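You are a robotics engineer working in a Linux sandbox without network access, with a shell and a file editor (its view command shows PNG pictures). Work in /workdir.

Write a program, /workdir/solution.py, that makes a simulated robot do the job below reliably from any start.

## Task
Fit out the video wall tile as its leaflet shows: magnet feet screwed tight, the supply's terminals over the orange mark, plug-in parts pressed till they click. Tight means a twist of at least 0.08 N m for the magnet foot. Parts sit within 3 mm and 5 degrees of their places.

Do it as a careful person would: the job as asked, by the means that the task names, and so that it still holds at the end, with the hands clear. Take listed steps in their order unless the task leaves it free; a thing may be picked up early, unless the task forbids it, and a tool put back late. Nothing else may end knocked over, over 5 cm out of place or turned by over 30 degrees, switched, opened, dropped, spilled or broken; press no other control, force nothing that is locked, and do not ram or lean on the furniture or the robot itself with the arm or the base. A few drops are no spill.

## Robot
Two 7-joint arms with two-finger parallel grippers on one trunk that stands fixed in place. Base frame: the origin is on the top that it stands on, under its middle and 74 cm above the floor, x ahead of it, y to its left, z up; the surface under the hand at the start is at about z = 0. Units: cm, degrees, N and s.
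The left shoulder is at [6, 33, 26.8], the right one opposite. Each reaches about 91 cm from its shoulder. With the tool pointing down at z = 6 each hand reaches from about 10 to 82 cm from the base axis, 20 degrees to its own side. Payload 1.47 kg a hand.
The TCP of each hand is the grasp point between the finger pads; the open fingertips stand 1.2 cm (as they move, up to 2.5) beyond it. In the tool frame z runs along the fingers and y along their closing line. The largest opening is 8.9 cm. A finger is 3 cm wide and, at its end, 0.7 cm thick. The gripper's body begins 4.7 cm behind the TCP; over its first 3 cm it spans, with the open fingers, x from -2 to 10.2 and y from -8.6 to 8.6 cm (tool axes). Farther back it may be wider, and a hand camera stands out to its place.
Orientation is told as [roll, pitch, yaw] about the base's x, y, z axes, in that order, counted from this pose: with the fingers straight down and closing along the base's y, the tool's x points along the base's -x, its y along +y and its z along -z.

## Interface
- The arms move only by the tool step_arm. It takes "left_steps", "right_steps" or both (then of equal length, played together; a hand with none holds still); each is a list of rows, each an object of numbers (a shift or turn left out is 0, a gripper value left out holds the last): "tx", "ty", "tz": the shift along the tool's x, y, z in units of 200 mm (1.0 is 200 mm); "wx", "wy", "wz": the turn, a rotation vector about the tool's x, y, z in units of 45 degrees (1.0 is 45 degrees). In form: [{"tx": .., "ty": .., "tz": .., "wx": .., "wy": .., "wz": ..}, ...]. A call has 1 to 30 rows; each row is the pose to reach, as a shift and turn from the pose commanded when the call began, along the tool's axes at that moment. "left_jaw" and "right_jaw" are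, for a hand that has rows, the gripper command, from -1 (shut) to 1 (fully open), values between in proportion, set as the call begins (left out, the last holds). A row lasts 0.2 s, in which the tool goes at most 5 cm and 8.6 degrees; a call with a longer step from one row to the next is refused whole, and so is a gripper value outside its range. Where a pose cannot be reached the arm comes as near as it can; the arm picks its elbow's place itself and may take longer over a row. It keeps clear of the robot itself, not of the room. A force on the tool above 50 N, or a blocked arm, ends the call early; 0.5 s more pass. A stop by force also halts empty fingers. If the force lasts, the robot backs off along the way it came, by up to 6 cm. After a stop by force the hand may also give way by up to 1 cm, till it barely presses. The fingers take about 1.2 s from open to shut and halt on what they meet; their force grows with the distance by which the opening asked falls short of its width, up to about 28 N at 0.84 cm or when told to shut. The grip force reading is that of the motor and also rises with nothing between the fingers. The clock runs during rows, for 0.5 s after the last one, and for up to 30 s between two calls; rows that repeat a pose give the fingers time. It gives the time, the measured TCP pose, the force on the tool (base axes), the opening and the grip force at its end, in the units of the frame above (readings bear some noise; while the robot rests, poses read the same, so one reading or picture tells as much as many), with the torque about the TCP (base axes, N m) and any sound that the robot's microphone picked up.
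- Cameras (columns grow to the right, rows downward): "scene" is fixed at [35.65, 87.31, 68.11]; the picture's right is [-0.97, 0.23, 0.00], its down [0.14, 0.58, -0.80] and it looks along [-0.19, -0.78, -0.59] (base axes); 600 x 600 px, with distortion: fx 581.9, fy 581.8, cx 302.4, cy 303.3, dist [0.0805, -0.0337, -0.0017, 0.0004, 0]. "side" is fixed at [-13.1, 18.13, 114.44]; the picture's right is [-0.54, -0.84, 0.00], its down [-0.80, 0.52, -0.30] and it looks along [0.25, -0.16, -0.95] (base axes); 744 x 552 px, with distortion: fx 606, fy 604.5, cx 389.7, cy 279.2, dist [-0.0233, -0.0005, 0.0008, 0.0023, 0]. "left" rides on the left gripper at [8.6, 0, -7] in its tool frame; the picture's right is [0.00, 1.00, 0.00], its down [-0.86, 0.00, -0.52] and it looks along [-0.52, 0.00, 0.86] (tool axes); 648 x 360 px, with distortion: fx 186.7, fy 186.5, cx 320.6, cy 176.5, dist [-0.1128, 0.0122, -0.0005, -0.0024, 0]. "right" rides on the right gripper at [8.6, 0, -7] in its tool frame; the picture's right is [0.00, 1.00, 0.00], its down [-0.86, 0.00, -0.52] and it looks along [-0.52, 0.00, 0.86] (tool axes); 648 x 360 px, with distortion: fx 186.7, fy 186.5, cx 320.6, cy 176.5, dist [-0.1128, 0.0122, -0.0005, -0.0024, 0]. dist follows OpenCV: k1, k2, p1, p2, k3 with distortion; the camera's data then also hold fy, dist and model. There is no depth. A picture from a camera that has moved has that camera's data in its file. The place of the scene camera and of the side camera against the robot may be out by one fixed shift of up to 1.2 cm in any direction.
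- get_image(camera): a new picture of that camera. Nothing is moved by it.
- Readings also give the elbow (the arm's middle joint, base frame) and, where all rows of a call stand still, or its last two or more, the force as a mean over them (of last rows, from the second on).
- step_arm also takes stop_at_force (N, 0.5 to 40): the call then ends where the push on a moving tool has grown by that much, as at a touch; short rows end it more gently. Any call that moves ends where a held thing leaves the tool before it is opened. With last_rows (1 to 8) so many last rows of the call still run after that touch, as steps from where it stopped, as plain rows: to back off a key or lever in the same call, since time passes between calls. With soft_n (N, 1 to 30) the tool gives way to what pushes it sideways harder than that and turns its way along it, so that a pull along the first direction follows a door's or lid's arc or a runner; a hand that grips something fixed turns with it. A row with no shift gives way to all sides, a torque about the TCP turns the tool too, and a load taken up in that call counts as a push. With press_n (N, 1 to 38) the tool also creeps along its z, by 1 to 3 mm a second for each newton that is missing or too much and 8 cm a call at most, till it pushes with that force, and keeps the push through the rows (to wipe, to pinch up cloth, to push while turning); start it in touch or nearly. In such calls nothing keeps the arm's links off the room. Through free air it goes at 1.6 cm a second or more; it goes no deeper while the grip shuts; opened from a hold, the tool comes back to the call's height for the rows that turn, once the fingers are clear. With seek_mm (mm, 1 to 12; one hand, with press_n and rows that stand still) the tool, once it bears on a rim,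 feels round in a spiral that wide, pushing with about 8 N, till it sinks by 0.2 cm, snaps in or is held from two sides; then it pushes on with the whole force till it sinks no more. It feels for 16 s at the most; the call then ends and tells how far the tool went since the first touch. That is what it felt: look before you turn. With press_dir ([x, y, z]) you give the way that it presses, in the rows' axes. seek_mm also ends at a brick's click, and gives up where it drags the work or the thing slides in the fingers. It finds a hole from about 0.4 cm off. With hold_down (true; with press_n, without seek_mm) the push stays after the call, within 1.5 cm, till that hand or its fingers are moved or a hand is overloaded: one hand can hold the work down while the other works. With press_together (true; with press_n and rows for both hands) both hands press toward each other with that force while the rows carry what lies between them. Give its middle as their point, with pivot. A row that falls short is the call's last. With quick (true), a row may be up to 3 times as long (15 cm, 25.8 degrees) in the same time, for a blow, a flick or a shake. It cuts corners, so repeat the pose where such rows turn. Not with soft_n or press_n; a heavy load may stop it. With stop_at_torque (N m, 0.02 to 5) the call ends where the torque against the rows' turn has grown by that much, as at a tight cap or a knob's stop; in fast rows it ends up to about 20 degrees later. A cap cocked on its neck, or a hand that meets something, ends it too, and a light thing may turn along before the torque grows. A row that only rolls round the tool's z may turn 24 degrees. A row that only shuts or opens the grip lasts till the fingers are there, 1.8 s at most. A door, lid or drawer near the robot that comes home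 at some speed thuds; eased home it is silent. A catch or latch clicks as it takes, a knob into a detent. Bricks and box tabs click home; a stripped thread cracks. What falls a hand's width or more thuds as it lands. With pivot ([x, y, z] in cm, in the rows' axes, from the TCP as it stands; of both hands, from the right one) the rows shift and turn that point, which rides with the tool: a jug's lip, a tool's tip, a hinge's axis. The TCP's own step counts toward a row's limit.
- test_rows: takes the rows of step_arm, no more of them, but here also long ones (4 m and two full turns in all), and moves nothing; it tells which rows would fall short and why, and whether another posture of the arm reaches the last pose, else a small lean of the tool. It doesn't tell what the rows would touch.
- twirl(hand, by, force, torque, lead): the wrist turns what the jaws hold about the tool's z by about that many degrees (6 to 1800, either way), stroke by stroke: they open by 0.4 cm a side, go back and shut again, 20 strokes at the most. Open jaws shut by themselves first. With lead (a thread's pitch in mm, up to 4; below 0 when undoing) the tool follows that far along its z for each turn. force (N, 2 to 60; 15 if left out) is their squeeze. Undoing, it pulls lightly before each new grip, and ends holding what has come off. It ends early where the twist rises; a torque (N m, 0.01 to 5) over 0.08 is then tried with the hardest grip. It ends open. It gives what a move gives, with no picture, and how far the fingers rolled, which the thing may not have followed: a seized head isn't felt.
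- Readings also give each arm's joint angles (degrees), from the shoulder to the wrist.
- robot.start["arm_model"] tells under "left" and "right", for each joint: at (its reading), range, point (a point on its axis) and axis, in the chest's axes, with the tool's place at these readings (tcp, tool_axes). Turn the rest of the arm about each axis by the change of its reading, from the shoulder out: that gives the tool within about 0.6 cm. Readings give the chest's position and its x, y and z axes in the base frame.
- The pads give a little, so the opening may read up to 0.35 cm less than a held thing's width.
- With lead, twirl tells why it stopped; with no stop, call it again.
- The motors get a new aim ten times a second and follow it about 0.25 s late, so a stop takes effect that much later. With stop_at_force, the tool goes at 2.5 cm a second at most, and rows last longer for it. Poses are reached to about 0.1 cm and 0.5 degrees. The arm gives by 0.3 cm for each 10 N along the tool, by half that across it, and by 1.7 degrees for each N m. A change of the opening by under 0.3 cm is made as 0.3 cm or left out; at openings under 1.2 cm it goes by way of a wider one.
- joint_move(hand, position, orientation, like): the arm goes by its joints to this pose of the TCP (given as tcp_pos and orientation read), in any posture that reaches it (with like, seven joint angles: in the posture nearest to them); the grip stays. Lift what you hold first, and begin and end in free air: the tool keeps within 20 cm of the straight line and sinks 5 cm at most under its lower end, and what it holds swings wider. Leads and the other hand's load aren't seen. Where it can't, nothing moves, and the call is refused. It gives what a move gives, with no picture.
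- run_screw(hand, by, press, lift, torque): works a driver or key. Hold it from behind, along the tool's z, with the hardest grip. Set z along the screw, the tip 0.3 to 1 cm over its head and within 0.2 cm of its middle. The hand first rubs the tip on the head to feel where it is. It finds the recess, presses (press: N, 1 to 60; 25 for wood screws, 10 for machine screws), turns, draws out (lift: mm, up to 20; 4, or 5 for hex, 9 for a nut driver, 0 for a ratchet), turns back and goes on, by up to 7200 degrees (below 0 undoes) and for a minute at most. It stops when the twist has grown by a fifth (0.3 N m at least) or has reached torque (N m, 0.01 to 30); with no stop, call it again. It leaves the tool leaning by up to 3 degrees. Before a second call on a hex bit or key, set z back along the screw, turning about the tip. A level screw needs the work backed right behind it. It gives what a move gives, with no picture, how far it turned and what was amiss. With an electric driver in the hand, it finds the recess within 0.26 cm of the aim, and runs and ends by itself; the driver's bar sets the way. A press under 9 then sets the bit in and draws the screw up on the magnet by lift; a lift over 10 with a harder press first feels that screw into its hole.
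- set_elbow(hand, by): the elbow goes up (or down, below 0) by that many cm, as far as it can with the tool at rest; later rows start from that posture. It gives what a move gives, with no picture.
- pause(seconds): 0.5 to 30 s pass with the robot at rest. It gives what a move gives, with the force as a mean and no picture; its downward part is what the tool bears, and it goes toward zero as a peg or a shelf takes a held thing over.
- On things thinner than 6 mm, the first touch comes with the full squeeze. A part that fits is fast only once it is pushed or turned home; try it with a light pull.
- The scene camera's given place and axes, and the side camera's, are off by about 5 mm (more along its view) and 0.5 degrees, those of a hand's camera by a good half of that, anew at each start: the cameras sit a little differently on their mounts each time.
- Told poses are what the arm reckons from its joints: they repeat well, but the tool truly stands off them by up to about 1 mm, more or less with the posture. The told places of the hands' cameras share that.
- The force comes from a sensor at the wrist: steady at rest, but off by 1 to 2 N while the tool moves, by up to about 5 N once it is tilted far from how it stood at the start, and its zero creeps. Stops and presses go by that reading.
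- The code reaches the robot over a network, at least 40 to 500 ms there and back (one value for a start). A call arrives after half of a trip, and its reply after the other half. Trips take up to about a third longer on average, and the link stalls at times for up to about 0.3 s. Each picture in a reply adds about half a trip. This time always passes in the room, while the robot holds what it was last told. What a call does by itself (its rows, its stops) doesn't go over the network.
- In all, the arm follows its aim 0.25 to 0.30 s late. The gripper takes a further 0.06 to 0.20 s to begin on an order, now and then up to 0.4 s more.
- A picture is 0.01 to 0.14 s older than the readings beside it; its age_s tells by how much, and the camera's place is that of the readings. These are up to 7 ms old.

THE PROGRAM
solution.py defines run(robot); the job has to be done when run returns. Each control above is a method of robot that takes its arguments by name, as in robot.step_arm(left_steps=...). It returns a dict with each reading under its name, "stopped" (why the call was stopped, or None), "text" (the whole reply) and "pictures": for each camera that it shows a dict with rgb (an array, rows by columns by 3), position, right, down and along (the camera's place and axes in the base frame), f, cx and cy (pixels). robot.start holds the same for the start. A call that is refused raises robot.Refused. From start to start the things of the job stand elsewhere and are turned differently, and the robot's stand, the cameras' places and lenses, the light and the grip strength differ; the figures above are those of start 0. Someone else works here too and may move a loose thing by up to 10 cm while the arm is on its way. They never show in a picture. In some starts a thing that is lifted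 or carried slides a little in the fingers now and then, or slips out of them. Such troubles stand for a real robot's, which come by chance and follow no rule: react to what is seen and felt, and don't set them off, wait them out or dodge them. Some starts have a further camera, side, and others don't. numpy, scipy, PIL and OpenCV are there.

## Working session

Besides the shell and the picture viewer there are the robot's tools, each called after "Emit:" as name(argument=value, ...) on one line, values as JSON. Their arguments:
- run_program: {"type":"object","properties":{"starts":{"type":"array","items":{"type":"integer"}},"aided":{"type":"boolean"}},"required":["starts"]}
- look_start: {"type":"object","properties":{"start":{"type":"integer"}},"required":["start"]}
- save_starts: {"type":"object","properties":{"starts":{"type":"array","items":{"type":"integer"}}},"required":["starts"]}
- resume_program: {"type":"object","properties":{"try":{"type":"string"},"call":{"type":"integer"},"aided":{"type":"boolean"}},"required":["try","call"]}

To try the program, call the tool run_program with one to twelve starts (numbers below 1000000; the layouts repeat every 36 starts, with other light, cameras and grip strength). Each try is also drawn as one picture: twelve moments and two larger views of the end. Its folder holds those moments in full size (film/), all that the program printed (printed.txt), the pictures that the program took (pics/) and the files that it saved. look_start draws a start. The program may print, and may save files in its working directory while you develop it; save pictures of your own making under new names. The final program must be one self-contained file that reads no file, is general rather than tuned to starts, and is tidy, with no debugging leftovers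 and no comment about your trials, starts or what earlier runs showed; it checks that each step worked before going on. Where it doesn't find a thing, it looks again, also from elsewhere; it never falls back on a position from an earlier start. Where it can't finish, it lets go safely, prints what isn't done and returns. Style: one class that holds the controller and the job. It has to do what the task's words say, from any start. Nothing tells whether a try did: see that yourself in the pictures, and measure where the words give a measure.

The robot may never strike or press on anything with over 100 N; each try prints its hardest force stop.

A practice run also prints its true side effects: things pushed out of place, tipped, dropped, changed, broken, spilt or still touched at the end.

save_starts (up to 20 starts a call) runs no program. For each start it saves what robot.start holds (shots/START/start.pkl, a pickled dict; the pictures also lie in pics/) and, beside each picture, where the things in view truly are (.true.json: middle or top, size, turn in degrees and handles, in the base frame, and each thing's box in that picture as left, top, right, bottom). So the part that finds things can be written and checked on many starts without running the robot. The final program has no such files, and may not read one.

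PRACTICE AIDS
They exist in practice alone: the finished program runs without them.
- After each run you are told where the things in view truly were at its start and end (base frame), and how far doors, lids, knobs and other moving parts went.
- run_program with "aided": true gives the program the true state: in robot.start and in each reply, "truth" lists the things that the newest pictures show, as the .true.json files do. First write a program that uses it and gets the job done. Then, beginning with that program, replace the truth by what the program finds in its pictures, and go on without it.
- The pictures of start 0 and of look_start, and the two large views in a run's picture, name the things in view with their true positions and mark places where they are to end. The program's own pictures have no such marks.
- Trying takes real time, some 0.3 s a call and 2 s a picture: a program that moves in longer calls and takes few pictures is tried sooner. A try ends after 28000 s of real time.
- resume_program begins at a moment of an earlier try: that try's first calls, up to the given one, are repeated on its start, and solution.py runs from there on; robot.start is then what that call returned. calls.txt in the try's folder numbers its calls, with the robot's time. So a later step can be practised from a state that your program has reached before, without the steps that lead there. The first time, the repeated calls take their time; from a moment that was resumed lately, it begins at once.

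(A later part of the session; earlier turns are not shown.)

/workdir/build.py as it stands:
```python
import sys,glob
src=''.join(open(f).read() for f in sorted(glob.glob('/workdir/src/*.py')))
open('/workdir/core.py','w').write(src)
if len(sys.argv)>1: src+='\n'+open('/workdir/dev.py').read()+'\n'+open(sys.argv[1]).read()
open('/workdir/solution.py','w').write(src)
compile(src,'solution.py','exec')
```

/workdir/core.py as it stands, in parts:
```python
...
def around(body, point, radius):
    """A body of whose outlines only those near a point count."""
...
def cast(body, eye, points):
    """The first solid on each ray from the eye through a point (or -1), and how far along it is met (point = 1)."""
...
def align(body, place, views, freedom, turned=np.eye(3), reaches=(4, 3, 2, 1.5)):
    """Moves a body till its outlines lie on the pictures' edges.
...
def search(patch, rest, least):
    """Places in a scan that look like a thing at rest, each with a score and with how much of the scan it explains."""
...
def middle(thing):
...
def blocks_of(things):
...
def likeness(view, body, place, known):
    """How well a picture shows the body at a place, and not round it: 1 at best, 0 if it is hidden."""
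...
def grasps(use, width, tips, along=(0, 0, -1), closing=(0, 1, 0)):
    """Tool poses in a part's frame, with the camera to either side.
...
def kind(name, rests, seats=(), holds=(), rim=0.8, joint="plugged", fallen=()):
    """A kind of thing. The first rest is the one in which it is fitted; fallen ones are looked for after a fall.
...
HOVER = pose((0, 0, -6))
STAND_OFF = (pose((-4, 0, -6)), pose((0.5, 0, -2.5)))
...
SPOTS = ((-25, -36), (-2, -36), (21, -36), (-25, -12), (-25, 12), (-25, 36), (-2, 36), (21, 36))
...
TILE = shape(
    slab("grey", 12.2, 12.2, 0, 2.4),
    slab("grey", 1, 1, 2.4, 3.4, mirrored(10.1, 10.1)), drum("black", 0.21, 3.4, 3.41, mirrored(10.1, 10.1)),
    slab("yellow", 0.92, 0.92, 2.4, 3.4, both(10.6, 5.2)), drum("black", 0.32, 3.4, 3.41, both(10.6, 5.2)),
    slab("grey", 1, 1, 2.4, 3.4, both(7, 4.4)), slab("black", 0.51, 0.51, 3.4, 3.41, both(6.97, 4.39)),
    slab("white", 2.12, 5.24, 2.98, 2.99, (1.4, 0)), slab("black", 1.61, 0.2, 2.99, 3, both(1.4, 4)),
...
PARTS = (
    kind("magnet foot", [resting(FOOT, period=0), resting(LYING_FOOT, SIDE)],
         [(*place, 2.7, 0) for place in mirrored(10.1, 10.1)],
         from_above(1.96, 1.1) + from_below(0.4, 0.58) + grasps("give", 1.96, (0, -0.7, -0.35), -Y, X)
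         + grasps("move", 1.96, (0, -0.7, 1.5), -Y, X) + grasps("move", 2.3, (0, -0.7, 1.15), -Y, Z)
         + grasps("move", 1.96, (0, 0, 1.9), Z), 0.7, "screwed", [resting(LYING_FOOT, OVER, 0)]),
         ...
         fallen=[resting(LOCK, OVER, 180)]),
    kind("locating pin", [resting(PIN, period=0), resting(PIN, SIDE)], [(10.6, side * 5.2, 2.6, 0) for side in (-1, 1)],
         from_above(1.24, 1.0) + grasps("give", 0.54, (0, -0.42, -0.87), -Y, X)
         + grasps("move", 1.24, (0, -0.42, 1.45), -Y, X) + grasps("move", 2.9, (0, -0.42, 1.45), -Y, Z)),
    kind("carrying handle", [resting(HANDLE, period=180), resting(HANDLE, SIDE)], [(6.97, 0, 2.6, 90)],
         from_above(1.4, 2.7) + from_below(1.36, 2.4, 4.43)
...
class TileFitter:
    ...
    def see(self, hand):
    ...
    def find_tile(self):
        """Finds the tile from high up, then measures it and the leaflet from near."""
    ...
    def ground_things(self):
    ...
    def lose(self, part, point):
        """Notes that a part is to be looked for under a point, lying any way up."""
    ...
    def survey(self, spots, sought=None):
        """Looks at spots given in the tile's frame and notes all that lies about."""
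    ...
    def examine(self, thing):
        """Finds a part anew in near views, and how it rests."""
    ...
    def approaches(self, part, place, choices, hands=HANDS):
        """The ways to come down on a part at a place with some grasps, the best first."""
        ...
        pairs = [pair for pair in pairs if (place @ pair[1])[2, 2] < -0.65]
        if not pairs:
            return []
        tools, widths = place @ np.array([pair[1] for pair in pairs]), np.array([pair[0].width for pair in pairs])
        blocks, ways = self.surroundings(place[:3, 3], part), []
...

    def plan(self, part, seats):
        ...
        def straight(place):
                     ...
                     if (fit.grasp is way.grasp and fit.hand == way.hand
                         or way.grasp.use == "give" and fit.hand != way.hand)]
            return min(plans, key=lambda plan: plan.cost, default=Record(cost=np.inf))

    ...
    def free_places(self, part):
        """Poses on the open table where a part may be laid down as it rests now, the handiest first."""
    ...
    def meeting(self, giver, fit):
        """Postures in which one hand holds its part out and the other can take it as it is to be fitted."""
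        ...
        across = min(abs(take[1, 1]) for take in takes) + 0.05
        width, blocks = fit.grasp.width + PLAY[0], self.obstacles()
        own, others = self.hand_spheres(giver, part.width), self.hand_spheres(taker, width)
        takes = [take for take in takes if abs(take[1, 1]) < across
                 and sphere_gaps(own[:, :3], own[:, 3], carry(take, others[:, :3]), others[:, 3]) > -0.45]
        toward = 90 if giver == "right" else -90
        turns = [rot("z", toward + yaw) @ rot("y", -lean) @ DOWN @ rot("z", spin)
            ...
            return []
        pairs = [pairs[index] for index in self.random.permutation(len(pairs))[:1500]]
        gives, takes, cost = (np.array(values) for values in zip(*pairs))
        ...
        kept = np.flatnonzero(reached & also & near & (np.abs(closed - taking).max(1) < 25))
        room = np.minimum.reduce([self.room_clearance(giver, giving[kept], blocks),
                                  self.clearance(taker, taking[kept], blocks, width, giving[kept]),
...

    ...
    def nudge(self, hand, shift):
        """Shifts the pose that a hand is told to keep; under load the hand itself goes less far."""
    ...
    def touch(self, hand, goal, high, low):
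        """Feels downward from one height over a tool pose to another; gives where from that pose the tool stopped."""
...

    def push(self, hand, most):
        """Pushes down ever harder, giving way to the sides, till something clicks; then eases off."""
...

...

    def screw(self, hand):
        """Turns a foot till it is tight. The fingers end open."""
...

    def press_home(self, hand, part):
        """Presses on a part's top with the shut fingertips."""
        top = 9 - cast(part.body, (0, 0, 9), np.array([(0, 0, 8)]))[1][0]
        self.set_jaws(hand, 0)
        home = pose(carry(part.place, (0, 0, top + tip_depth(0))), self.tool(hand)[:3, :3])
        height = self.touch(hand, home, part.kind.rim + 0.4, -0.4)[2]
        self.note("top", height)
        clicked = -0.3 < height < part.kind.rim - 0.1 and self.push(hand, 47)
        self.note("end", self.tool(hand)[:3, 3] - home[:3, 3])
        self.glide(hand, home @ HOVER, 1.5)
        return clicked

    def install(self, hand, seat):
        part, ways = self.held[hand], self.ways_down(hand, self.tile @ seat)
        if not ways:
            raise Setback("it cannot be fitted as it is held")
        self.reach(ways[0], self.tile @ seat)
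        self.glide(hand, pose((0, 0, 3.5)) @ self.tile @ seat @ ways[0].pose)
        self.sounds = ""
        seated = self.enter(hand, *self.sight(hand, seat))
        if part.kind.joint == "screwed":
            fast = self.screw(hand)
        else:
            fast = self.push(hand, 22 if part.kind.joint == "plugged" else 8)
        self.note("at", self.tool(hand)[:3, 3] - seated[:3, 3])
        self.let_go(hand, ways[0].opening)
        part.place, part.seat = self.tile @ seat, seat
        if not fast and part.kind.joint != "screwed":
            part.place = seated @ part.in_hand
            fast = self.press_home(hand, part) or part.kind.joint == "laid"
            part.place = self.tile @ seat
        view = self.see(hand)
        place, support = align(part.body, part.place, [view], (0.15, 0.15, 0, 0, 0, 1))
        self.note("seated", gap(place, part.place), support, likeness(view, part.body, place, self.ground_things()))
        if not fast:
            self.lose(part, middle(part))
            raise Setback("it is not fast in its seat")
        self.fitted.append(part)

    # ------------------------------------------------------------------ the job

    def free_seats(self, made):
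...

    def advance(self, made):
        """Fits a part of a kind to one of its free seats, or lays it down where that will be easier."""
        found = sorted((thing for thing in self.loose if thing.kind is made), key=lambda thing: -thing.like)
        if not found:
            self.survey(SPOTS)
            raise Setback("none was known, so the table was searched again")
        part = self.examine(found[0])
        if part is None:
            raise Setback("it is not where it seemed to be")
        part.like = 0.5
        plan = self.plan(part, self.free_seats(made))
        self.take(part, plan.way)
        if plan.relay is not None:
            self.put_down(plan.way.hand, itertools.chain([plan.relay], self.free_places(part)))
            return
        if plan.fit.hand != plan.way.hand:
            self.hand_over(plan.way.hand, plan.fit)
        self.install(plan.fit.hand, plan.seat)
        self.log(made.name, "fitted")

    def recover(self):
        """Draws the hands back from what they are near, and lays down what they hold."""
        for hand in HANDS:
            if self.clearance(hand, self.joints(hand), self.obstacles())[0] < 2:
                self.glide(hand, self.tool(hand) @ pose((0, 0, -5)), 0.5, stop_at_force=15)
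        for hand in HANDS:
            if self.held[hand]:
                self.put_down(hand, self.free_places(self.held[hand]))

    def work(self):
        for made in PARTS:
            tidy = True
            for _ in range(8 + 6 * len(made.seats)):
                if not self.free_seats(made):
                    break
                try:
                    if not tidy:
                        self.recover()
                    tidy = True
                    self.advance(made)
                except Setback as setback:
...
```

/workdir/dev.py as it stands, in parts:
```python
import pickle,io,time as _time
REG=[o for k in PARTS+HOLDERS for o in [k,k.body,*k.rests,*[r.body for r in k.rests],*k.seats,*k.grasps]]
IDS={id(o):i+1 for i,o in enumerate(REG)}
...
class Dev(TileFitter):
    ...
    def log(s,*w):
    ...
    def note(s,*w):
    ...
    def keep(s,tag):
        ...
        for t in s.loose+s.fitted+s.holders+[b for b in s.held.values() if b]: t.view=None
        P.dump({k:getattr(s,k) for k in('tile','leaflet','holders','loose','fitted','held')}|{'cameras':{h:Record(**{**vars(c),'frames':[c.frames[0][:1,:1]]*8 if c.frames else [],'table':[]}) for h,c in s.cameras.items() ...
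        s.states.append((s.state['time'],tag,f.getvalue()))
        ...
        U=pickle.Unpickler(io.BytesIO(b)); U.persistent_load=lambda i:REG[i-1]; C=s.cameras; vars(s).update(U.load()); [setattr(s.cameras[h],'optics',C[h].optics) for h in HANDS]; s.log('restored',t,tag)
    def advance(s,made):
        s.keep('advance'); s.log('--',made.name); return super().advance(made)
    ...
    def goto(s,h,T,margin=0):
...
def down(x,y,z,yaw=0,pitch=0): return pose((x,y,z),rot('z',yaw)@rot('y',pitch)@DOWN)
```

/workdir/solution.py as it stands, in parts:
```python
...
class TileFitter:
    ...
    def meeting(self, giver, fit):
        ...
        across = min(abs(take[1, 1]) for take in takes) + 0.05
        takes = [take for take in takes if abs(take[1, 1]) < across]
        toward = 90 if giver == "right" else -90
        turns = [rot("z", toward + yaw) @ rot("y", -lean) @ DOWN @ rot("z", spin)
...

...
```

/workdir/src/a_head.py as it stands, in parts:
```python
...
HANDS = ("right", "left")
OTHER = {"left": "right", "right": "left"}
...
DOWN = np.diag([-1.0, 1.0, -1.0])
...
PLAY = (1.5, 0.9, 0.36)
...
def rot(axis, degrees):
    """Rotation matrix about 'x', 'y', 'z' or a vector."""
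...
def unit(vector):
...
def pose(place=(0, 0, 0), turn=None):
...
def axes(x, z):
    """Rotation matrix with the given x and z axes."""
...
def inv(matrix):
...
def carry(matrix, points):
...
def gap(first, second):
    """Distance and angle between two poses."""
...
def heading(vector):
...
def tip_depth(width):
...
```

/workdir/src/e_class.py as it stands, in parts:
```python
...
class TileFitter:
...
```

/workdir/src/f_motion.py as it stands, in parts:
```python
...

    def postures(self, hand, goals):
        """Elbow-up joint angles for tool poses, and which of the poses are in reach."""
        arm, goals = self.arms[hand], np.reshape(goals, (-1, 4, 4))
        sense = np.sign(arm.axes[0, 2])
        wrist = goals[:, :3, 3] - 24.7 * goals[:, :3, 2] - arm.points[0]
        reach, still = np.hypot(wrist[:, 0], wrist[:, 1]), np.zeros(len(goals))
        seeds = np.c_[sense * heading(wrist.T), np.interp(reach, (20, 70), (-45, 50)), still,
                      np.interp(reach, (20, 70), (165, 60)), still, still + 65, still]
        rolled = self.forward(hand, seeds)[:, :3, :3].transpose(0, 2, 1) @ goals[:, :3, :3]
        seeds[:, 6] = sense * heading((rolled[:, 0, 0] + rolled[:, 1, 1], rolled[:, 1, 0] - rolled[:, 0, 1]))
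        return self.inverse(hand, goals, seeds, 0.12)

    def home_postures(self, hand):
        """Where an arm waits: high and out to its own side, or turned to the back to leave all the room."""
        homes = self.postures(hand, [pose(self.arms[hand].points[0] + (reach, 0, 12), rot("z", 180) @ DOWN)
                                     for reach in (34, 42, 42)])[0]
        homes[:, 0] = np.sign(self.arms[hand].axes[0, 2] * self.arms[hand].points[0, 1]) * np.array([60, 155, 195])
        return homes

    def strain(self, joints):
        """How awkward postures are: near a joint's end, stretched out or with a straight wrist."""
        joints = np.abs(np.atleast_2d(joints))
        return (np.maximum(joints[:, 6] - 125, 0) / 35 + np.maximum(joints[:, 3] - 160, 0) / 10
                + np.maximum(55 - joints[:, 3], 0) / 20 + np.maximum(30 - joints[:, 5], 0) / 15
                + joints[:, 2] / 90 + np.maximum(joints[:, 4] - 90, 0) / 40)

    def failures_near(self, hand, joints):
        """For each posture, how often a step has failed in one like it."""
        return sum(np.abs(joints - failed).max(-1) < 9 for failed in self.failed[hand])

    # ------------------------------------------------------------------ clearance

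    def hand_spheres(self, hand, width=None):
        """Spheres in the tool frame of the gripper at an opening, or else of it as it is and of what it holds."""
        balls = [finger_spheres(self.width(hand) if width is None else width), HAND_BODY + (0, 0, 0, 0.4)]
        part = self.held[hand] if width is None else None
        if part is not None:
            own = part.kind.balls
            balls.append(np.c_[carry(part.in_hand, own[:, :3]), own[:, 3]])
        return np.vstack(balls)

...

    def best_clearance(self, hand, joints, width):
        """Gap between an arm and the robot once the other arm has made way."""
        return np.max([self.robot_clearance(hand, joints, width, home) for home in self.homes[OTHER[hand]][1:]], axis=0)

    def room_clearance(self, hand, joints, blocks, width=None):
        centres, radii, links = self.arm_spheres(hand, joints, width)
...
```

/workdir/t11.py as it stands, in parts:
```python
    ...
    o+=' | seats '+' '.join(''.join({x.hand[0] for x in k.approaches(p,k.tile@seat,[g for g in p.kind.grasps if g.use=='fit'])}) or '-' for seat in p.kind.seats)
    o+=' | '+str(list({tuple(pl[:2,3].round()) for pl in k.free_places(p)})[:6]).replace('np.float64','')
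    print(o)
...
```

```bash
cd /workdir && cat > ed.py <<'E'
def sub(p,a,b,n=1):
    p='/workdir/src/'+p+'.py' if '.' not in p else p
    s=open(p).read(); assert s.count(a)>=1,(p,a); open(p,'w').write(s.replace(a,b) if n==0 else s.replace(a,b,n))
def cut(p,a,b,new):
    p='/workdir/src/'+p+'.py' if '.' not in p else p
    s=open(p).read(); i=s.index(a); j=s.index(b,i) if b else len(s); open(p,'w').write(s[:i]+new+s[j:])
E
python3 - <<'E'
from ed import *
cut('i_plan','        width, blocks = fit.grasp.width','        toward =','''        takes = [take for take in takes if abs(take[1, 1]) < across]
''')
sub('i_plan','''        room = np.minimum.reduce([self.room_clearance(giver''','''        width, blocks = fit.grasp.width + PLAY[0], self.obstacles()
        room = np.minimum.reduce([self.room_clearance(giver''')
sub('i_plan','''        if not pairs:
            return []
        pairs = [pairs[index]''','''        pairs = [pairs[index]''')
sub('i_plan','way.grasp.use == "give" and fit.hand != way.hand)]','way.grasp.use == "give" and fit.hand != way.hand and not fit.grasp.cost)]')
E
cat > src/j_hand.py <<'E'

    # ------------------------------------------------------------------ handling

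    def reach(self, way, place):
        """Brings a hand to where it waits before it comes down on a place."""
        goal = place @ way.pose
        if not self.go(way.hand, way.joints, goal @ HOVER):
            raise Setback("there is no free way for the arm")
        if not self.can_glide(way.hand, goal @ pose((0, 0, -3)), goal):
            self.failed[way.hand].append(way.joints)
            raise Setback("the arm cannot come down there")

    def grasp(self, hand, part, grasp, in_hand):
        """Closes in on a part, stopping at a touch, and shuts the fingers on it."""
        start, goal, opening = self.tool(hand), part.place @ inv(in_hand), self.width(hand)
        self.failed[hand].append(self.joints(hand))
        self.glide(hand, goal @ pose((0, 0, max((inv(goal) @ start)[2, 3], -4.5))))
        if self.glide(hand, goal, 0.35, stop_at_force=5):
            self.set_jaws(hand, 0)
            if abs(self.width(hand) - grasp.width + 0.05) < min(0.3, 0.5 * grasp.width):
                self.loose = [thing for thing in self.loose if thing is not part]
                short = (inv(self.tool(hand)) @ goal)[:3, 3] * (1, 0, 1)
                self.held[hand], part.in_hand, part.width = part, pose(short) @ in_hand, self.width(hand)
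                self.failed[hand].pop()
                return
            self.note("width", self.width(hand))
            self.set_jaws(hand, opening)
        self.glide(hand, start)
        raise Setback("the fingers did not get hold of it")

    def let_go(self, hand, opening):
        self.held[hand] = None
        self.set_jaws(hand, opening)
        self.glide(hand, self.tool(hand) @ HOVER, 1.5)

    def take(self, part, way):
        """Makes sure from right above that a part is still there, and lifts it."""
        hand = way.hand
        self.set_jaws(hand, way.opening)
        self.reach(way, part.place)
        view = self.see(hand)
        place = align(part.body, part.place, [view], (0.3, 0.3, 0, 0, 0, 4 if part.rest.period else 0))[0]
        like = likeness(view, part.body, place, self.ground_things())
        self.note("take", hand, way.grasp.use, way.grasp.width, way.opening, gap(place, part.place), like, way.cost)
        if like < 0.45 - 0.04 * self.setbacks:
            raise Setback("it is no longer where it was")
        part.place = place
        self.grasp(hand, part, way.grasp, inv(way.pose))
        raised = pose((0, 0, 1.5)) @ self.tool(hand)
        if not (self.glide(hand, raised, 0.4, stop_at_force=12) and self.glide(hand, raised @ pose((0, 0, -4.5)), 1)):
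            self.failed[hand].append(way.joints)
            raise Setback("it is caught")

    def ways_down(self, hand, place):
        """The ways to bring a held part to a place."""
        part = self.held[hand]
        return self.approaches(part, place, [Record(width=part.width, cost=0, pose=inv(part.in_hand))], [hand])

    def put_down(self, hand, first=()):
        """Lays a held part on the open table, in one of some poses if that can be done."""
        part = self.held[hand]
        for place in itertools.chain(first, self.free_places(part)):
            for way in self.ways_down(hand, place)[:1]:
                self.reach(way, place)
                self.glide(hand, pose((0, 0, 2)) @ place @ way.pose)
                self.glide(hand, pose((0, 0, -0.5)) @ place @ way.pose, 0.15, stop_at_force=3)
                part.place, part.like = self.tool(hand) @ part.in_hand, 2
                self.loose.append(part)
                self.let_go(hand, way.opening)
                return
        raise Setback("there is no room to put it down")

    def hand_over(self, giver, fit):
        """Passes a part to the other hand, which takes it by its top."""
        part, taker = self.held[giver], OTHER[giver]
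        self.set_jaws(taker, fit.grasp.width + PLAY[0])
        for option in self.meeting(giver, fit):
            take = option.give @ option.take
            if (self.go(giver, option.giving, option.give) and self.travel(taker, option.taking, take @ STAND_OFF[0])
                    and self.can_glide(taker, take @ STAND_OFF[1], take)):
                break
        else:
            raise Setback("the hands cannot meet")
        views = [self.see(taker)]
        self.glide(taker, take @ STAND_OFF[1])
        views.append(self.see(taker))
        expected = self.tool(giver) @ part.in_hand
        part.place, support = align(part.kind.body, expected, views, (0.3, 0.3, 0.3, 0, 5, 0), self.tool(giver)[:3, :3],
                                    (8, 5, 3, 2, 1.5))
        self.note("meet", gap(part.place, expected), support, (inv(self.tool(giver)) @ part.place)[:3, 3] - part.in_hand[:3, 3], option.cost, option.give[:3, 3])
        taken = Record(**{**vars(part), "rest": part.kind.rests[0], "body": part.kind.body})
        self.grasp(taker, taken, fit.grasp, inv(option.take) @ part.in_hand)
        self.held[giver] = None
        self.set_jaws(giver, part.width + PLAY[1])
        self.glide(giver, self.tool(giver) @ pose((0, 0, -9)), 1.5)
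E
python3 - <<'E'
from ed import *
cut('k_fit','    def push(','    def screw(','''    def push(self, hand, most, lowest=0.0):
        """Pushes down ever harder, giving way to the sides, till something clicks or the tool is down at a height."""
        for _ in range(int(most / 1.5)):
            felt = self.force(hand) - self.unloaded
            if "snap" in self.sounds or felt[2] > most - 1 or self.tool(hand)[2, 3] < lowest:
                break
            if self.nudge(hand, (*0.022 * felt[:2], -np.clip(0.03 * (most - felt[2]), 0.05, 0.2)))["stopped"]:
                break
        self.note("push", felt, self.sounds, self.tool(hand)[2, 3] - lowest) if most > 15 else None

    def ease_off(self, hand):
        self.nudge(hand, (self.force(hand) - self.unloaded) * (0.015, 0.015, 0.035))

    def sight(self, hand, seat):
        """Measures the held part and its socket in one picture.

        Gives the tool's pose with the part on its seat, and the line of sight, along which the picture tells little.
        """
        part, view = self.held[hand], self.see(hand)
        held = view.tool @ part.in_hand
        ray = unit(carry(held, part.body.middle) - view.camera[:3, 3])
        across = axes(np.cross(view.tool[:3, 1], ray), ray)
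        (place, level_fit), (turned, turned_fit) = (
            align(part.body, held, [view], (0.15, 0.02, 0, 0, turn, 0), across, (6, 4, 3, 2, 1.5)) for turn in (0, 4))
        self.note("in hand", ((carry(place, part.body.middle) - carry(held, part.body.middle)) @ across)[:2],
                  Rotation.from_matrix(turned[:3, :3] @ held[:3, :3].T).as_rotvec(degrees=True) @ across[:, 1], level_fit, turned_fit)
        if gap(turned, held)[1] > 5 + self.setbacks and turned_fit > level_fit:
            part.in_hand = inv(view.tool) @ turned
            raise Setback("it has turned in the fingers")
        part.in_hand = inv(view.tool) @ place
        view.screens += [(thing.body, thing.place) for thing in self.fitted] + [(part.body, place)]
        tile = align(TILE, self.tile, [view], (0.15, 0.15, 0.05, 0.1, 0.1, 0.3))[0]
        socket = around(TILE, seat[:3, 3], part.body.radius + 1.8)
        tile = align(socket, tile, [view], (0.1, 0.1, 0, 0, 0, 0), reaches=(3, 2, 1.5))[0]
        spot = pose((tile @ seat)[:3, 3], (self.tile @ seat)[:3, :3])
        return min(spot @ part.kind.turns @ inv(part.in_hand), key=lambda tool: gap(tool, view.tool)[1]), ray

    def enter(self, hand, seated, ray):
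        """Touches the socket's rim to learn how low the part hangs, then probes till it sinks in or the socket yields."""
        made = self.held[hand].kind
        lower = self.touch(hand, seated @ pose((0, 0.45, 0)), made.rim + 0.9, made.rim - 0.6)[2] - made.rim
        self.note("rim", lower)
        if abs(lower) > 0.6:
            raise Setback("it does not meet its socket")
        seated = pose(lower * ray / ray[2]) @ seated
        spots = np.array(list(itertools.product(np.arange(-20, 21) / 50, np.arange(-12, 13) / 50, [0])))
        chances = np.exp(-np.linalg.norm(spots / (0.12, 0.07, 1), axis=1))
        spots = spots @ seated[:3, :3].T * (1, 1, 0)
        depth = 0.15 if made.joint == "screwed" else 0.3
        for _ in range(14):
            aim = spots[chances.argmax()]
            touched = self.touch(hand, pose(aim) @ seated, made.rim + 0.3, -0.1)[2]
            if made.joint != "screwed" and touched > made.rim - depth:
                self.push(hand, 11)
            reached = self.tool(hand)[:3, 3] - seated[:3, 3]
            self.note("probe", aim @ seated[:3, :2], reached @ seated[:3, :2], made.rim - touched, made.rim - reached[2])
            if reached[2] < made.rim - depth or touched - reached[2] > 0.1:
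                return pose(reached * (1, 1, 0)) @ seated
            self.ease_off(hand)
            for tried, width in ((reached, 0.08), (aim, 0.03)):
                chances *= 1 - 0.97 * np.exp(-(np.linalg.norm((spots - tried)[:, :2], axis=1) / width) ** 4)
        raise Setback("it does not go into its socket")

''')
cut('k_fit','    def press_home(',None,'''    def press_home(self, hand, part):
        """Presses on a part's top with the shut fingertips."""
        top = 9 - cast(part.body, (0, 0, 9), np.array([(0, 0, 8)]))[1][0]
        self.set_jaws(hand, 0)
        home = pose(carry(part.place, (0, 0, top + tip_depth(0))), self.tool(hand)[:3, :3])
        height = self.touch(hand, home, part.kind.rim + 0.5, -0.4)[2]
        self.note("top", height)
        if -0.3 < height < part.kind.rim + 0.25:
            self.push(hand, 47, home[2, 3] - 0.4)
            self.ease_off(hand)
        self.glide(hand, home @ HOVER, 1.5)

    def install(self, hand, seat):
        """Sets a held part into a seat, makes it fast and looks whether it sits there."""
        part, ways = self.held[hand], self.ways_down(hand, self.tile @ seat)
        if not ways:
            raise Setback("it cannot be fitted as it is held")
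        self.reach(ways[0], self.tile @ seat)
        self.glide(hand, pose((0, 0, 3.5)) @ self.tile @ seat @ ways[0].pose)
        self.sounds = ""
        seated = self.enter(hand, *self.sight(hand, seat))
        part.place = seated @ part.in_hand
        if part.kind.joint == "screwed":
            fast = self.screw(hand)
        else:
            self.push(hand, 38 if part.kind.joint == "plugged" else 12, seated[2, 3] - 0.15)
            fast = part.kind.joint == "laid" and self.tool(hand)[2, 3] < seated[2, 3] + 0.25
            self.ease_off(hand)
        self.note("at", self.tool(hand)[:3, 3] - seated[:3, 3])
        self.let_go(hand, ways[0].opening)
        if part.kind.joint == "plugged" and "snap" not in self.sounds or part.kind.name == "power supply":
            self.press_home(hand, part)
        view = self.see(hand)
        place, support = align(part.body, part.place, [view], (0.15, 0.15, 0, 0, 0, 1))
        self.note("seated", gap(place, part.place), support, likeness(view, part.body, place, self.ground_things()))
        if not (fast or part.kind.joint == "plugged" and "snap" in self.sounds):
            self.lose(part, middle(part))
            raise Setback("it is not fast in its seat")
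        part.place, part.seat = self.tile @ seat, seat
        self.fitted.append(part)
''')
cut('l_job','    def advance(',None,'''    def advance(self, made):
        """Fits a part of a kind to one of its free seats, or lays it down where that will be easier."""
        found = [thing for thing in self.loose if thing.kind is made and thing.like > 0]
        if not found:
            self.upset.append(made.name)
            self.survey(np.vstack([SPOTS, (-3, 0)]) + self.random.uniform(-7, 7, (len(SPOTS) + 1, 2)), made)
            raise Setback("none was known, so the table was searched again")
        part = self.examine(max(found, key=lambda thing: thing.like))
        part.like, rest = 0.3, part.rest
        plan = self.plan(part, self.free_seats(made))
        self.take(part, plan.way)
        if plan.relay is not None:
            return self.put_down(plan.way.hand, [plan.relay])
        if plan.fit.hand != plan.way.hand:
            self.hand_over(plan.way.hand, plan.fit)
            if made.body.radius > 3.5 and any(rest is fallen for fallen in made.fallen):
                return self.put_down(plan.fit.hand)
        self.install(plan.fit.hand, plan.seat)
        self.setbacks = 0
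        self.log(made.name, "fitted")

    def recover(self):
        """Draws the hands back from what they are near, and lays down what they hold."""
        for hand in sorted(HANDS, key=lambda hand: bool(self.held[hand])):
            if self.clearance(hand, self.joints(hand), self.obstacles())[0] < 1.5:
                self.glide(hand, self.tool(hand) @ pose((0, 0, -5)), 0.5, stop_at_force=15)
        for hand in HANDS:
            if self.held[hand]:
                self.put_down(hand)

    def fit_all(self, made):
        """Fills all seats of a kind, and begins anew after each setback."""
        self.setbacks, clear = 0, True
        for _ in range(20 * len(made.seats)):
            try:
                if not clear:
                    self.recover()
                clear = True
                self.advance(made)
            except (Setback, self.robot.Refused) as setback:
                self.log(f"{made.name}: {setback}")
                self.setbacks, clear = self.setbacks + 1, False
            if not self.free_seats(made):
                return
            if self.setbacks > 12:
                break
        raise Setback(f"gave up on the {made.name}")

    def withdraw(self):
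        """Leaves the hands empty and clear of the work."""
        for _ in range(3):
            try:
                self.recover()
                break
            except (Setback, self.robot.Refused) as setback:
                self.log(setback)
        for hand in HANDS:
            if self.held[hand]:
                self.held[hand] = None
                self.glide(hand, pose((0, 0, -14)) @ self.tool(hand), 0.5, stop_at_force=4)
                self.let_go(hand, self.width(hand) + PLAY[0])
            self.go(hand, self.homes[hand][0])

    def run(self):
        try:
            self.find_tile()
            self.survey(SPOTS)
            for made in PARTS:
                self.fit_all(made)
        except (Setback, self.robot.Refused) as setback:
            self.log(setback)
        self.withdraw()
        missing = [f"{made.name} ({len(self.free_seats(made))})" for made in PARTS if self.free_seats(made)]
        self.log("not fitted: " + ", ".join(missing) if missing else "the tile is fitted out")


def run(robot):
    TileFitter(robot).run()
''')
sub('dev.py',"for k in('tile','leaflet','holders','loose','fitted','held')","for k in('tile','leaflet','holders','loose','fitted','held','upset','failed','setbacks')")
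sub('dev.py',"*k.rests,*[r.body for r in k.rests]","*k.rests,*k.fallen,*[r.body for r in k.rests+k.fallen]")
E
export OMP_NUM_THREADS=1 OPENBLAS_NUM_THREADS=1; python3 t10.py "[(s,0) for s in range(36)]" | sed 's/  */ /g; s/\[ /[/g; s/magnet //g; s/locating //g; s/carrying //g'
```

```text
0 f0 tile [31.5 -4. ] 8s relays 5 
1 f0 tile [31.5 -24. ] 5s relays 2 power supply r 2.4+4.8; **pin FAIL at [14. -27. 1.] [-18. -3. 1.]
2 f0 tile [36.5 -9. ] 8s relays 5 
3 f0 tile [36.5 -19. ] 10s relays 6 
4 f0 tile [31.5 -9. ] 5s relays 1 
5 f0 tile [36.5 -19. ] 8s relays 3 
6 f0 tile [36.5 -29. ] 6s relays 3 **foot FAIL at [41. 15. 1.] [5. 44. 1.]
7 f0 tile [36.5 -9. ] 2s relays 1 
8 f0 tile [36.5 -14. ] 3s relays 2 **foot FAIL at [58. 8. 1.] [21. 22. 1.]
9 f0 tile [31.5 -34. ] 12s relays 6 **foot FAIL at [32. 7. 1.] [1. 41. 1.]; **power outlet FAIL at [57. -64. 1.] [26. -30. 1.]
10 f0 tile [36.5 11. ] 10s relays 6 
11 f0 tile [36.5 -19. ] 10s relays 3 
12 f0 tile [36.5 1. ] 3s relays 2 **foot FAIL at [22. 35. 1.] [-15. 34. 1.]
13 f0 tile [36.5 -29. ] 8s relays 6 **foot FAIL at [54. -6. 1.] [18. 24. 1.]
14 f0 tile [36.5 -4. ] 2s relays 2 
15 f0 tile [31.5 -14. ] 13s relays 6 power supply relay r 13.3
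16 f0 tile [31.5 -14. ] 16s relays 6 pin relay l 11.2
17 f0 tile [36.5 1. ] 2s relays 1 
18 f0 tile [36.5 1. ] 8s relays 4 
19 f0 tile [36.5 1. ] 6s relays 3 
20 f0 tile [31.5 -4. ] 6s relays 4 
21 f0 tile [36.5 1. ] 11s relays 4 pin relay r 11.1
22 f0 tile [36.5 -39. ] 14s relays 6 
23 f0 tile [36.5 -29. ] 7s relays 3 **foot FAIL at [7. -6. 1.] [-30. 23. 1.]; **power supply FAIL at [18. -46. 1.] [-18. -17. 1.]
24 f0 tile [36.5 1. ] 3s relays 2 
25 f0 tile [36.5 -9. ] 7s relays 3 **hub board FAIL at [16. -34. 1.] [-20. -25. 1.]
26 f0 tile [36.5 -9. ] 2s relays 1 
27 f0 tile [36.5 1. ] 8s relays 2 **pin FAIL at [26. 37. 1.] [-11. 36. 1.]
28 f0 tile [31.5 -4. ] 11s relays 5 
29 f0 tile [36.5 -49. ] 7s relays 4 **foot FAIL at [12. -19. 1.] [-25. 30. 1.]
30 f0 tile [36.5 -39. ] 6s relays 5 
31 f0 tile [36.5 -9. ] 2s relays 0 
32 f0 tile [36.5 -9. ] 5s relays 3 
33 f0 tile [36.5 1. ] 4s relays 2 
34 f0 tile [36.5 -9. ] 11s relays 3 pin relay l 11.2
35 f0 tile [36.5 -19. ] 12s relays 4 
```

```bash
cd /workdir && cat > t16.py <<'E'
from vt import *
from world import *
for s,name,xy in eval(sys.argv[1]):
    k=world(s); p=min([p for p in k.loose if name in p.kind.name],key=lambda p:np.linalg.norm(middle(p)[:2]-xy))
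    near=[(getattr(getattr(t,'kind',None),'name','fix'),round(float(box_distances(middle(p),blocks_of([t]))),1)) for t in k.ground_things()+k.loose if t is not p]
    print(s,name,middle(p),'tilt',p.t['tilt'],'yaw',p.t['yaw'],[n for n in near if n[1]<4.5],'room',box_distances(middle(p),k.room()).round(1))
    for use in('fit','give','move'):
        W=k.approaches(p,p.place,[g for g in p.kind.grasps if g.use==use]); print('   ',use,[(h,sum(w.hand==h for w in W),round(min([w.cost for w in W if w.hand==h],default=99),1)) for h in HANDS],end='')
    print('\n    seats',[[round(min([w.cost for w in k.approaches(p,k.tile@st,[g for g in p.kind.grasps if g.use=='fit'],[h])],default=99),1) for h in HANDS] for st in p.kind.seats],'free',[f[:2,3] for f in k.free_places(p)][::8 if p.rest.period else 1])
E
python3 t16.py "[(1,'pin',(14,-27)),(6,'foot',(41,15)),(8,'foot',(58,8)),(9,'foot',(32,7)),(9,'outlet',(57,-64)),(12,'foot',(22,35)),(13,'foot',(54,-6)),(23,'foot',(7,-6)),(23,'supply',(18,-46)),(25,'board',(16,-34)),(27,'pin',(26,37)),(29,'foot',(12,-19))]" | sed 's/  */ /g; s/\[ /[/g; s/np.float64//g; s/array//g; s/right/r/g; s/left/l/g'
```

```text
1 pin [13.8 -26.7 0.62] tilt 90 yaw 45.0 [('fix', 4.4), ('fix', 4.4)] room 33.7
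 fit [('r', 0, 99), ('l', 0, 99)] give [('r', 0, 99), ('l', 0, 99)] move [('r', 0, 99), ('l', 1, (4.2))]
 seats [[(1.8), 99], [(1.8), (1.8)]] free [([12. , 11.45]), ([44. , 19.45]), ([48. , 27.45]), ([14. , -6.55]), ([14. , 3.45]), ([54. , 21.45])]
6 foot [41.1 14.7 1.15] tilt 0 yaw 147.0 [] room 5.1
 fit [('r', 44, (0.0)), ('l', 44, (0.2))] give [('r', 0, 99), ('l', 0, 99)] move [('r', 318, (0.0)), ('l', 300, (0.2))]
 seats [[99, 99], [(1.5), (0.2)], [(0.2), 99], [(0.2), (0.2)]] free [([16., 8.]), ([14., -8.]), ([46., 14.]), ([10., 14.]), ([18., 16.]), ([16., -16.])]
8 foot [57.8 8.4 1.15] tilt 0 yaw 137.0 [('fix', 1.7)] room 3.1
 fit [('r', 0, 99), ('l', 0, 99)] give [('r', 0, 99), ('l', 0, 99)] move [('r', 0, 99), ('l', 0, 99)]
 seats [[99, (0.2)], [(0.2), (0.2)], [(0.2), (0.5)], [(0.2), (0.2)]] free [([16., 10.]), ([16., -4.]), ([8., -14.]), ([8., 14.]), ([56., 14.]), ([56., 22.])]
9 foot [32.3 7.2 1.15] tilt 0 yaw 151.0 [] room 4.7
 fit [('r', 44, (0.0)), ('l', 42, (0.3))] give [('r', 0, 99), ('l', 0, 99)] move [('r', 332, (0.0)), ('l', 306, (0.3))]
 seats [[99, 99], [99, (0.2)], [(0.2), 99], [(0.2), (0.2)]] free [([38., 8.]), ([46., 8.]), ([12., 10.]), ([48., 16.]), ([12., -12.]), ([54., 4.])]
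9 outlet [57.1 -64.4 1.4] tilt 0 yaw -12.0 [] room 10.7
 fit [('r', 26, (0.0)), ('l', 0, 99)] give [('r', 0, 99), ('l', 0, 99)] move [('r', 188, (0.0)), ('l', 0, 99)]
 seats [[99, 99]] free [([42., 8.]), ([12., 12.]), ([48., 14.]), ([50., 6.]), ([14., 4.]), ([12., -12.])]
12 foot [21.75 35.1 0.98] tilt 90 yaw -90.0 [('magnet holder', 1.9), ('magnet foot', 1.7)] room 12.3
 fit [('r', 0, 99), ('l', 0, 99)] give [('r', 0, 99), ('l', 0, 99)] move [('r', 0, 99), ('l', 0, 99)]
 seats [[(0.2), (0.2)], [(0.2), (0.5)], [(0.2), (0.2)], [(0.2), (0.2)]] free [([16. , -2.5]), ([14. , 9.5]), ([36. , -18.5]), ([6. , 15.5]), ([46. , -40.51]), ([34. , -32.51])]
13 foot [54.3 -5.5 1.15] tilt 0 yaw -99.0 [('fix', 2.7)] room 2.2
 fit [('r', 0, 99), ('l', 0, 99)] give [('r', 0, 99), ('l', 0, 99)] move [('r', 26, (1.9)), ('l', 28, (2.3))]
 seats [[99, 99], [(1.5), (0.2)], [(0.2), 99], [(0.2), (0.2)]] free [([16., -6.]), ([18., 14.]), ([10., 14.]), ([50., 16.]), ([18., 2.]), ([56., 8.])]
23 foot [7. -5.8 1.15] tilt 0 yaw 27.0 [] room 29.3
 fit [('r', 0, 99), ('l', 0, 99)] give [('r', 0, 99), ('l', 0, 99)] move [('r', 24, (4.2)), ('l', 44, (3.1))]
 seats [[99, 99], [(1.5), (0.2)], [(0.2), 99], [(0.2), (0.2)]] free [([16., 0.]), ([16., -8.]), ([42., 12.]), ([8., 14.]), ([34., 10.]), ([18., 16.])]
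23 supply [18. -45.8 1.45] tilt 0 yaw -81.0 [] room 34.5
 fit [('r', 0, 99), ('l', 0, 99)] give [('r', 0, 99), ('l', 0, 99)] move [('r', 4, (2.8)), ('l', 0, 99)]
 seats [[(1.1), (0.0)]] free [([60., 18.])]
25 board [16.3 -33.9 0.85] tilt 0 yaw 78.0 [] room 36.1
 fit [('r', 0, 99), ('l', 0, 99)] give [('r', 0, 99), ('l', 0, 99)] move [('r', 0, 99), ('l', 0, 99)]
 seats [[(1.1), (1.1)]] free [([10., -14.]), ([60., -40.]), ([52., 40.])]
27 pin [25.6 36.7 0.62] tilt 90 yaw 92.0 [('magnet holder', 0.6)] room 10.1
 fit [('r', 0, 99), ('l', 0, 99)] give [('r', 0, 99), ('l', 0, 99)] move [('r', 0, 99), ('l', 0, 99)]
 seats [[(1.8), (1.8)], [(1.8), (1.8)]] free [([18. , 9.45]), ([6. , 15.45]), ([44. , -16.55]), ([46. , 43.45]), ([54. , -26.55]), ([28. , -28.55])]
29 foot [11.6 -18.8 1.15] tilt 0 yaw -158.0 [] room 21.0
 fit [('r', 0, 99), ('l', 34, (0.0))] give [('r', 0, 99), ('l', 0, 99)] move [('r', 42, (3.0)), ('l', 244, (0.0))]
 seats [[(0.2), 99], [99, 99], [(0.2), 99], [(0.2), 99]] free [([18., -6.]), ([18., 2.]), ([12., -12.]), ([52., 0.]), ([40., -8.]), ([26., -10.])]
```

```bash
cd /workdir && cat > t17.py <<'E'
from vt import *
from world import *
k=world(6); kd=PARTS[0]; g=kd.grasps[0]
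T=k.tile@kd.seats[0]@kd.turns[::3]@g.pose
for h in HANDS:
    q,ok=k.postures(h,T); hi,ok2=k.inverse(h,T@HOVER,q); print(h,ok,ok2,q[0],hi[0],k.best_clearance(h,q,4),k.room_clearance(h,q,k.room(),4))
E
python3 t17.py
```

```text
right [False False False False False False False False] [False  True  True  True  True  True  True  True] [-16.67 -36.96  -0.   177.    -0.    37.78 163.32] [-16.67 -49.94  -0.   173.83  -0.    56.11 163.32] [5.05 5.05 5.05 5.05 5.05 5.05 5.05 5.05] [23.36 22.14 21.15 21.33 19.01 21.25 21.15 22.13]
left [False False False False False False False False] [False False False False False False False False] [  74.2    91.83   -0.      1.      0.     92.52 -105.78] [  74.2    91.09   -0.01    1.      0.01  100.91 -105.78] [1.26 6.03 5.51 7.17 6.29 7.18 5.53 5.  ] [15.25 15.24 15.24 15.25 15.25 15.25 15.25 15.25]
```

```bash
cd /workdir && cat > t17.py <<'E'
from vt import *
from world import *
import re
k=world(6); print(k.arms['right'].limits.tolist(), k.arms['left'].limits.tolist())
k.arms['right'].limits[3,1]=240
for z in(1.3,7.3):
  print([ (r,k.postures('right',pose((6+r,-33,z),rot('z',90)@DOWN))[0][0][[1,3,5]].round().tolist()) for r in(24,22,20,18,17,16)])
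D=pickle.load(open('runs/021_start13/d.pkl','rb')); print({re.search(r'\(row \d+: (.*)',d[7])[1][:150] for d in D if d[1]=='own' and 'joint 4' in d[7]}.pop())
E
python3 t17.py
```

```text
[[-175.0, 175.0], [-116.0, 118.0], [-175.0, 175.0], [-3.0, 181.0], [-175.0, 175.0], [-95.0, 178.0], [-175.0, 175.0]] [[-175.0, 175.0], [-116.0, 118.0], [-175.0, 175.0], [-3.0, 181.0], [-175.0, 175.0], [-95.0, 178.0], [-175.0, 175.0]]
[(24, [-12.0, 175.0, 17.0]), (22, [-16.0, 179.0, 17.0]), (20, [-21.0, 183.0, 18.0]), (18, [-28.0, 187.0, 21.0]), (17, [-32.0, 189.0, 23.0]), (16, [-38.0, 191.0, 26.0])]
[(24, [-30.0, 174.0, 37.0]), (22, [-37.0, 177.0, 40.0]), (20, [-45.0, 181.0, 44.0]), (18, [-54.0, 185.0, 50.0]), (17, [-60.0, 186.0, 54.0]), (16, [-67.0, 188.0, 59.0])]
joint 4 at its end (1 is at the shoulder); short by 0.6 cm and 0.0 degrees; no clear posture reaches the last pose from here)
```

```bash
cd /workdir && cat > t17.py <<'E'
from vt import *
from world import *
k=world(6); rg=np.random.default_rng(0); h='right'; k.state=dict(k.state,right_width=4); L=k.arms[h].limits
for r in(15.4,18,21):
    T=pose((6+r,-33,1.3),rot('z',180)@DOWN); q,ok=k.inverse(h,T,rg.uniform(L[:,0],L[:,1],(3000,7))); q,ok=k.inverse(h,T,q); q=q[ok]
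    c=np.minimum(k.robot_clearance(h,q,4,k.homes['left'][1]),k.room_clearance(h,q,[block(np.eye(4),(-200,-200,-50),(200,200,-3))],4)); q,c=q[(c>1)&(q[:,1]<20)&(abs(q[:,0])<130)&(abs(q[:,2])<130)],c[(c>1)&(q[:,1]<20)&(abs(q[:,0])<130)&(abs(q[:,2])<130)]
    seen=set(); print(r)
    for a,b in sorted(zip(q.tolist(),c),key=lambda e:e[0][4]):
        key=(round(a[4]/25),np.sign(a[5]))
        if key not in seen: seen.add(key); print('  ',np.round(a).astype(int),round(b,1),'elbow',carry(k.link_frames(h,np.array(a))[0,3],k.arms[h].points[3]).round())
E
python3 t17.py
```

```text
15.4
   [  94    5 -100  163 -166  -18  160] 1.8 elbow [ 11. -31.  56.]
   [  92    7 -102  164 -159  -19  151] 1.8 elbow [ 11. -30.  56.]
   [  88   18 -106  168 -133  -24  117] 1.8 elbow [ 11. -26.  55.]
   [103 -91 -93 175  87 -91 -82] 1.2 elbow [ 17. -60.  26.]
   [103 -88 -93 176  88 -88 -82] 1.2 elbow [ 18. -60.  27.]
   [ 98 -34 -77 173 114 -36 -95] 1.8 elbow [ 13. -47.  52.]
   [  91  -15  -74  167  138  -22 -123] 1.8 elbow [ 11. -39.  55.]
   [  86   -5  -79  163  164  -19 -158] 1.9 elbow [ 11. -35.  56.]
18
   [  49    5  -54  158 -167  -20  163] 1.8 elbow [ 13. -31.  56.]
   [  59    7  -67  158 -161  -20  155] 1.8 elbow [ 13. -31.  56.]
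   [-105  -16   90  162 -137  -24  125] 1.0 elbow [ 13. -27.  55.]
   [104 -92 -93 170  87 -91 -86] 1.8 elbow [ 18. -60.  26.]
   [104 -89 -92 170  88 -88 -86] 1.8 elbow [ 18. -60.  27.]
   [103 -33 -84 167 114 -36 -99] 1.8 elbow [ 15. -47.  52.]
   [ 105  -15  -91  162  139  -23 -127] 1.8 elbow [ 13. -39.  55.]
   [ 123   -6 -116  158  163  -20 -157] 1.8 elbow [ 13. -35.  56.]
21
   [  30    9  -35  152 -166  -21  163] 1.8 elbow [ 15. -31.  55.]
   [  37   10  -43  152 -162  -22  158] 1.8 elbow [ 15. -31.  55.]
   [  62   18  -76  156 -137  -26  127] 1.8 elbow [ 15. -26.  54.]
   [-108  -40   91  161 -110  -43  100] 1.8 elbow [ 17. -17.  49.]
   [  55 -112  -99  174 -101  111   48] 1.8 elbow [ -5. -58.  15.]
   [-106  -92   92  164  -87  -91   90] 1.2 elbow [19. -6. 26.]
   [ 57 -74 -89 174 -87  74  51] 1.8 elbow [ -5. -59.  35.]
   [ 45 -30 -68 176 -62  32  39] 1.8 elbow [  0. -46.  53.]
   [106 -92 -92 164  87 -91 -90] 1.8 elbow [ 19. -60.  26.]
   [106 -91 -92 164  88 -90 -90] 1.8 elbow [ 19. -60.  26.]
   [ 109  -34  -92  160  115  -38 -104] 1.8 elbow [ 16. -47.  51.]
   [ 118  -18 -105  156  138  -26 -128] 1.8 elbow [ 15. -40.  54.]
   [ -35    9   41  152  163  -22 -159] 1.8 elbow [ 15. -35.  55.]
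```

```bash
cd /workdir && python3 - <<'E'
from ed import *
cut('f_motion','    def postures(','    def failures_near','''    def postures(self, hand, goals):
        """Elbow-up joint angles for tool poses, and which are in reach. Near the arm's own foot the wrist flips over."""
        arm, goals = self.arms[hand], np.reshape(goals, (-1, 4, 4))
        sense = np.sign(arm.axes[0, 2])

        def solve(seeds, targets):
            rolled = self.forward(hand, seeds)[:, :3, :3].transpose(0, 2, 1) @ targets[:, :3, :3]
            seeds[:, 6] = sense * heading((rolled[:, 0, 0] + rolled[:, 1, 1], rolled[:, 1, 0] - rolled[:, 0, 1]))
            found, reached = self.inverse(hand, targets, seeds, 0.12)
            return found, np.where(reached, self.strain(found), np.inf)

        wrist = goals[:, :3, 3] - 24.7 * goals[:, :3, 2] - arm.points[0]
        bearing, reach, still = sense * heading(wrist.T), np.hypot(wrist[:, 0], wrist[:, 1]), np.zeros(len(goals))
        joints, strain = solve(np.c_[bearing, np.interp(reach, (20, 70), (-45, 50)), still,
                                     np.interp(reach, (20, 70), (165, 60)), still, still + 65, still], goals)
        for swivel in (50, 70, 92):
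            near = np.flatnonzero((reach < 26) & (strain > 2))
            if len(near):
                seeds = np.tile([1.1 * swivel, -20, -swivel, 158, 145, -33, 0], (len(near), 1))
                seeds[:, 0] += bearing[near]
                flipped, other = solve(seeds, goals[near])
                better = other < strain[near]
                joints[near[better]], strain[near[better]] = flipped[better], other[better]
        return joints, np.isfinite(strain)

    def home_postures(self, hand):
        """Where an arm waits: high and out to its own side, or turned to the back to leave all the room."""
        arm = self.arms[hand]
        homes = self.postures(hand, [pose(arm.points[0] + (reach, 0, 12), rot("z", 180) @ DOWN) for reach in (34, 42)])[0]
        homes[:, 0] = np.sign(arm.axes[0, 2] * arm.points[0, 1]) * np.array([60, 167])
        return homes

    def strain(self, joints):
        """How awkward postures are: near a joint's end, stretched out, or with a straight or flipped wrist."""
        joints = np.abs(np.atleast_2d(joints))
        return (np.maximum(joints[:, 6] - 125, 0) / 35 + np.maximum(joints[:, 3] - 160, 0) / 10
                + np.maximum(55 - joints[:, 3], 0) / 20 + np.maximum(30 - joints[:, 5], 0) / 15
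                + joints[:, 2] / 90 + np.clip(joints[:, 4] - 90, 0, 40) / 40 + np.maximum(joints[:, 4] - 150, 0) / 15)

''')
cut('f_motion','    def best_clearance','    def room_clearance','''    def best_clearance(self, hand, joints, width):
        """Gap between an arm and the robot once the other arm has made way."""
        return self.robot_clearance(hand, joints, width, self.homes[OTHER[hand]][1])

''')
E
cat > job2.py <<'E'
def run(robot):
    s=Dev(robot)
    for h in HANDS: s.travel(h,s.homes[h][0]); s.set_jaws(h,3.5)
    for h,sg in(('right',1),('left',-1)):
      for r,b,yaw in((21,-17,180),(18,30,90),(15.4,-4,180),(16.3,-20,0),(19,-35,270),(13,60,180))[:6 if sg>0 else 2]:
        c=s.arms[h].points[0,:2]+r*rot('z',b*sg)[:2,0]; T=down(*c,11,yaw); q,ok=s.postures(h,T@pose((0,0,9)))
        q,ok2=s.inverse(h,T,q); cl=s.robot_clearance(h,q)
        if not ok[0] or cl[0]<0: s.note(h,r,b,'skip',ok,cl); continue
        t0=s.state['time']; res=s.travel(h,q[0],T); s.note(h,r,b,res,q[0].round(),s.joints(h).round(),cl,s.state['time']-t0,s.can_glide(h,T@pose((0,0,5)),T@pose((0,0,10))))
        if res: s.note('   glide',s.glide(h,T@pose((.3,.3,3)),1),gap(s.tool(h),T@pose((.3,.3,3))),s.joints(h).round())
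        s.goto(h,down(30,-12*sg,14,180))
      s.note('home',s.travel(h,s.homes[h][1]),s.joints(h)); s.travel(h,s.homes[h][0])
E
python3 build.py job2.py
```

```text
(no output)
```

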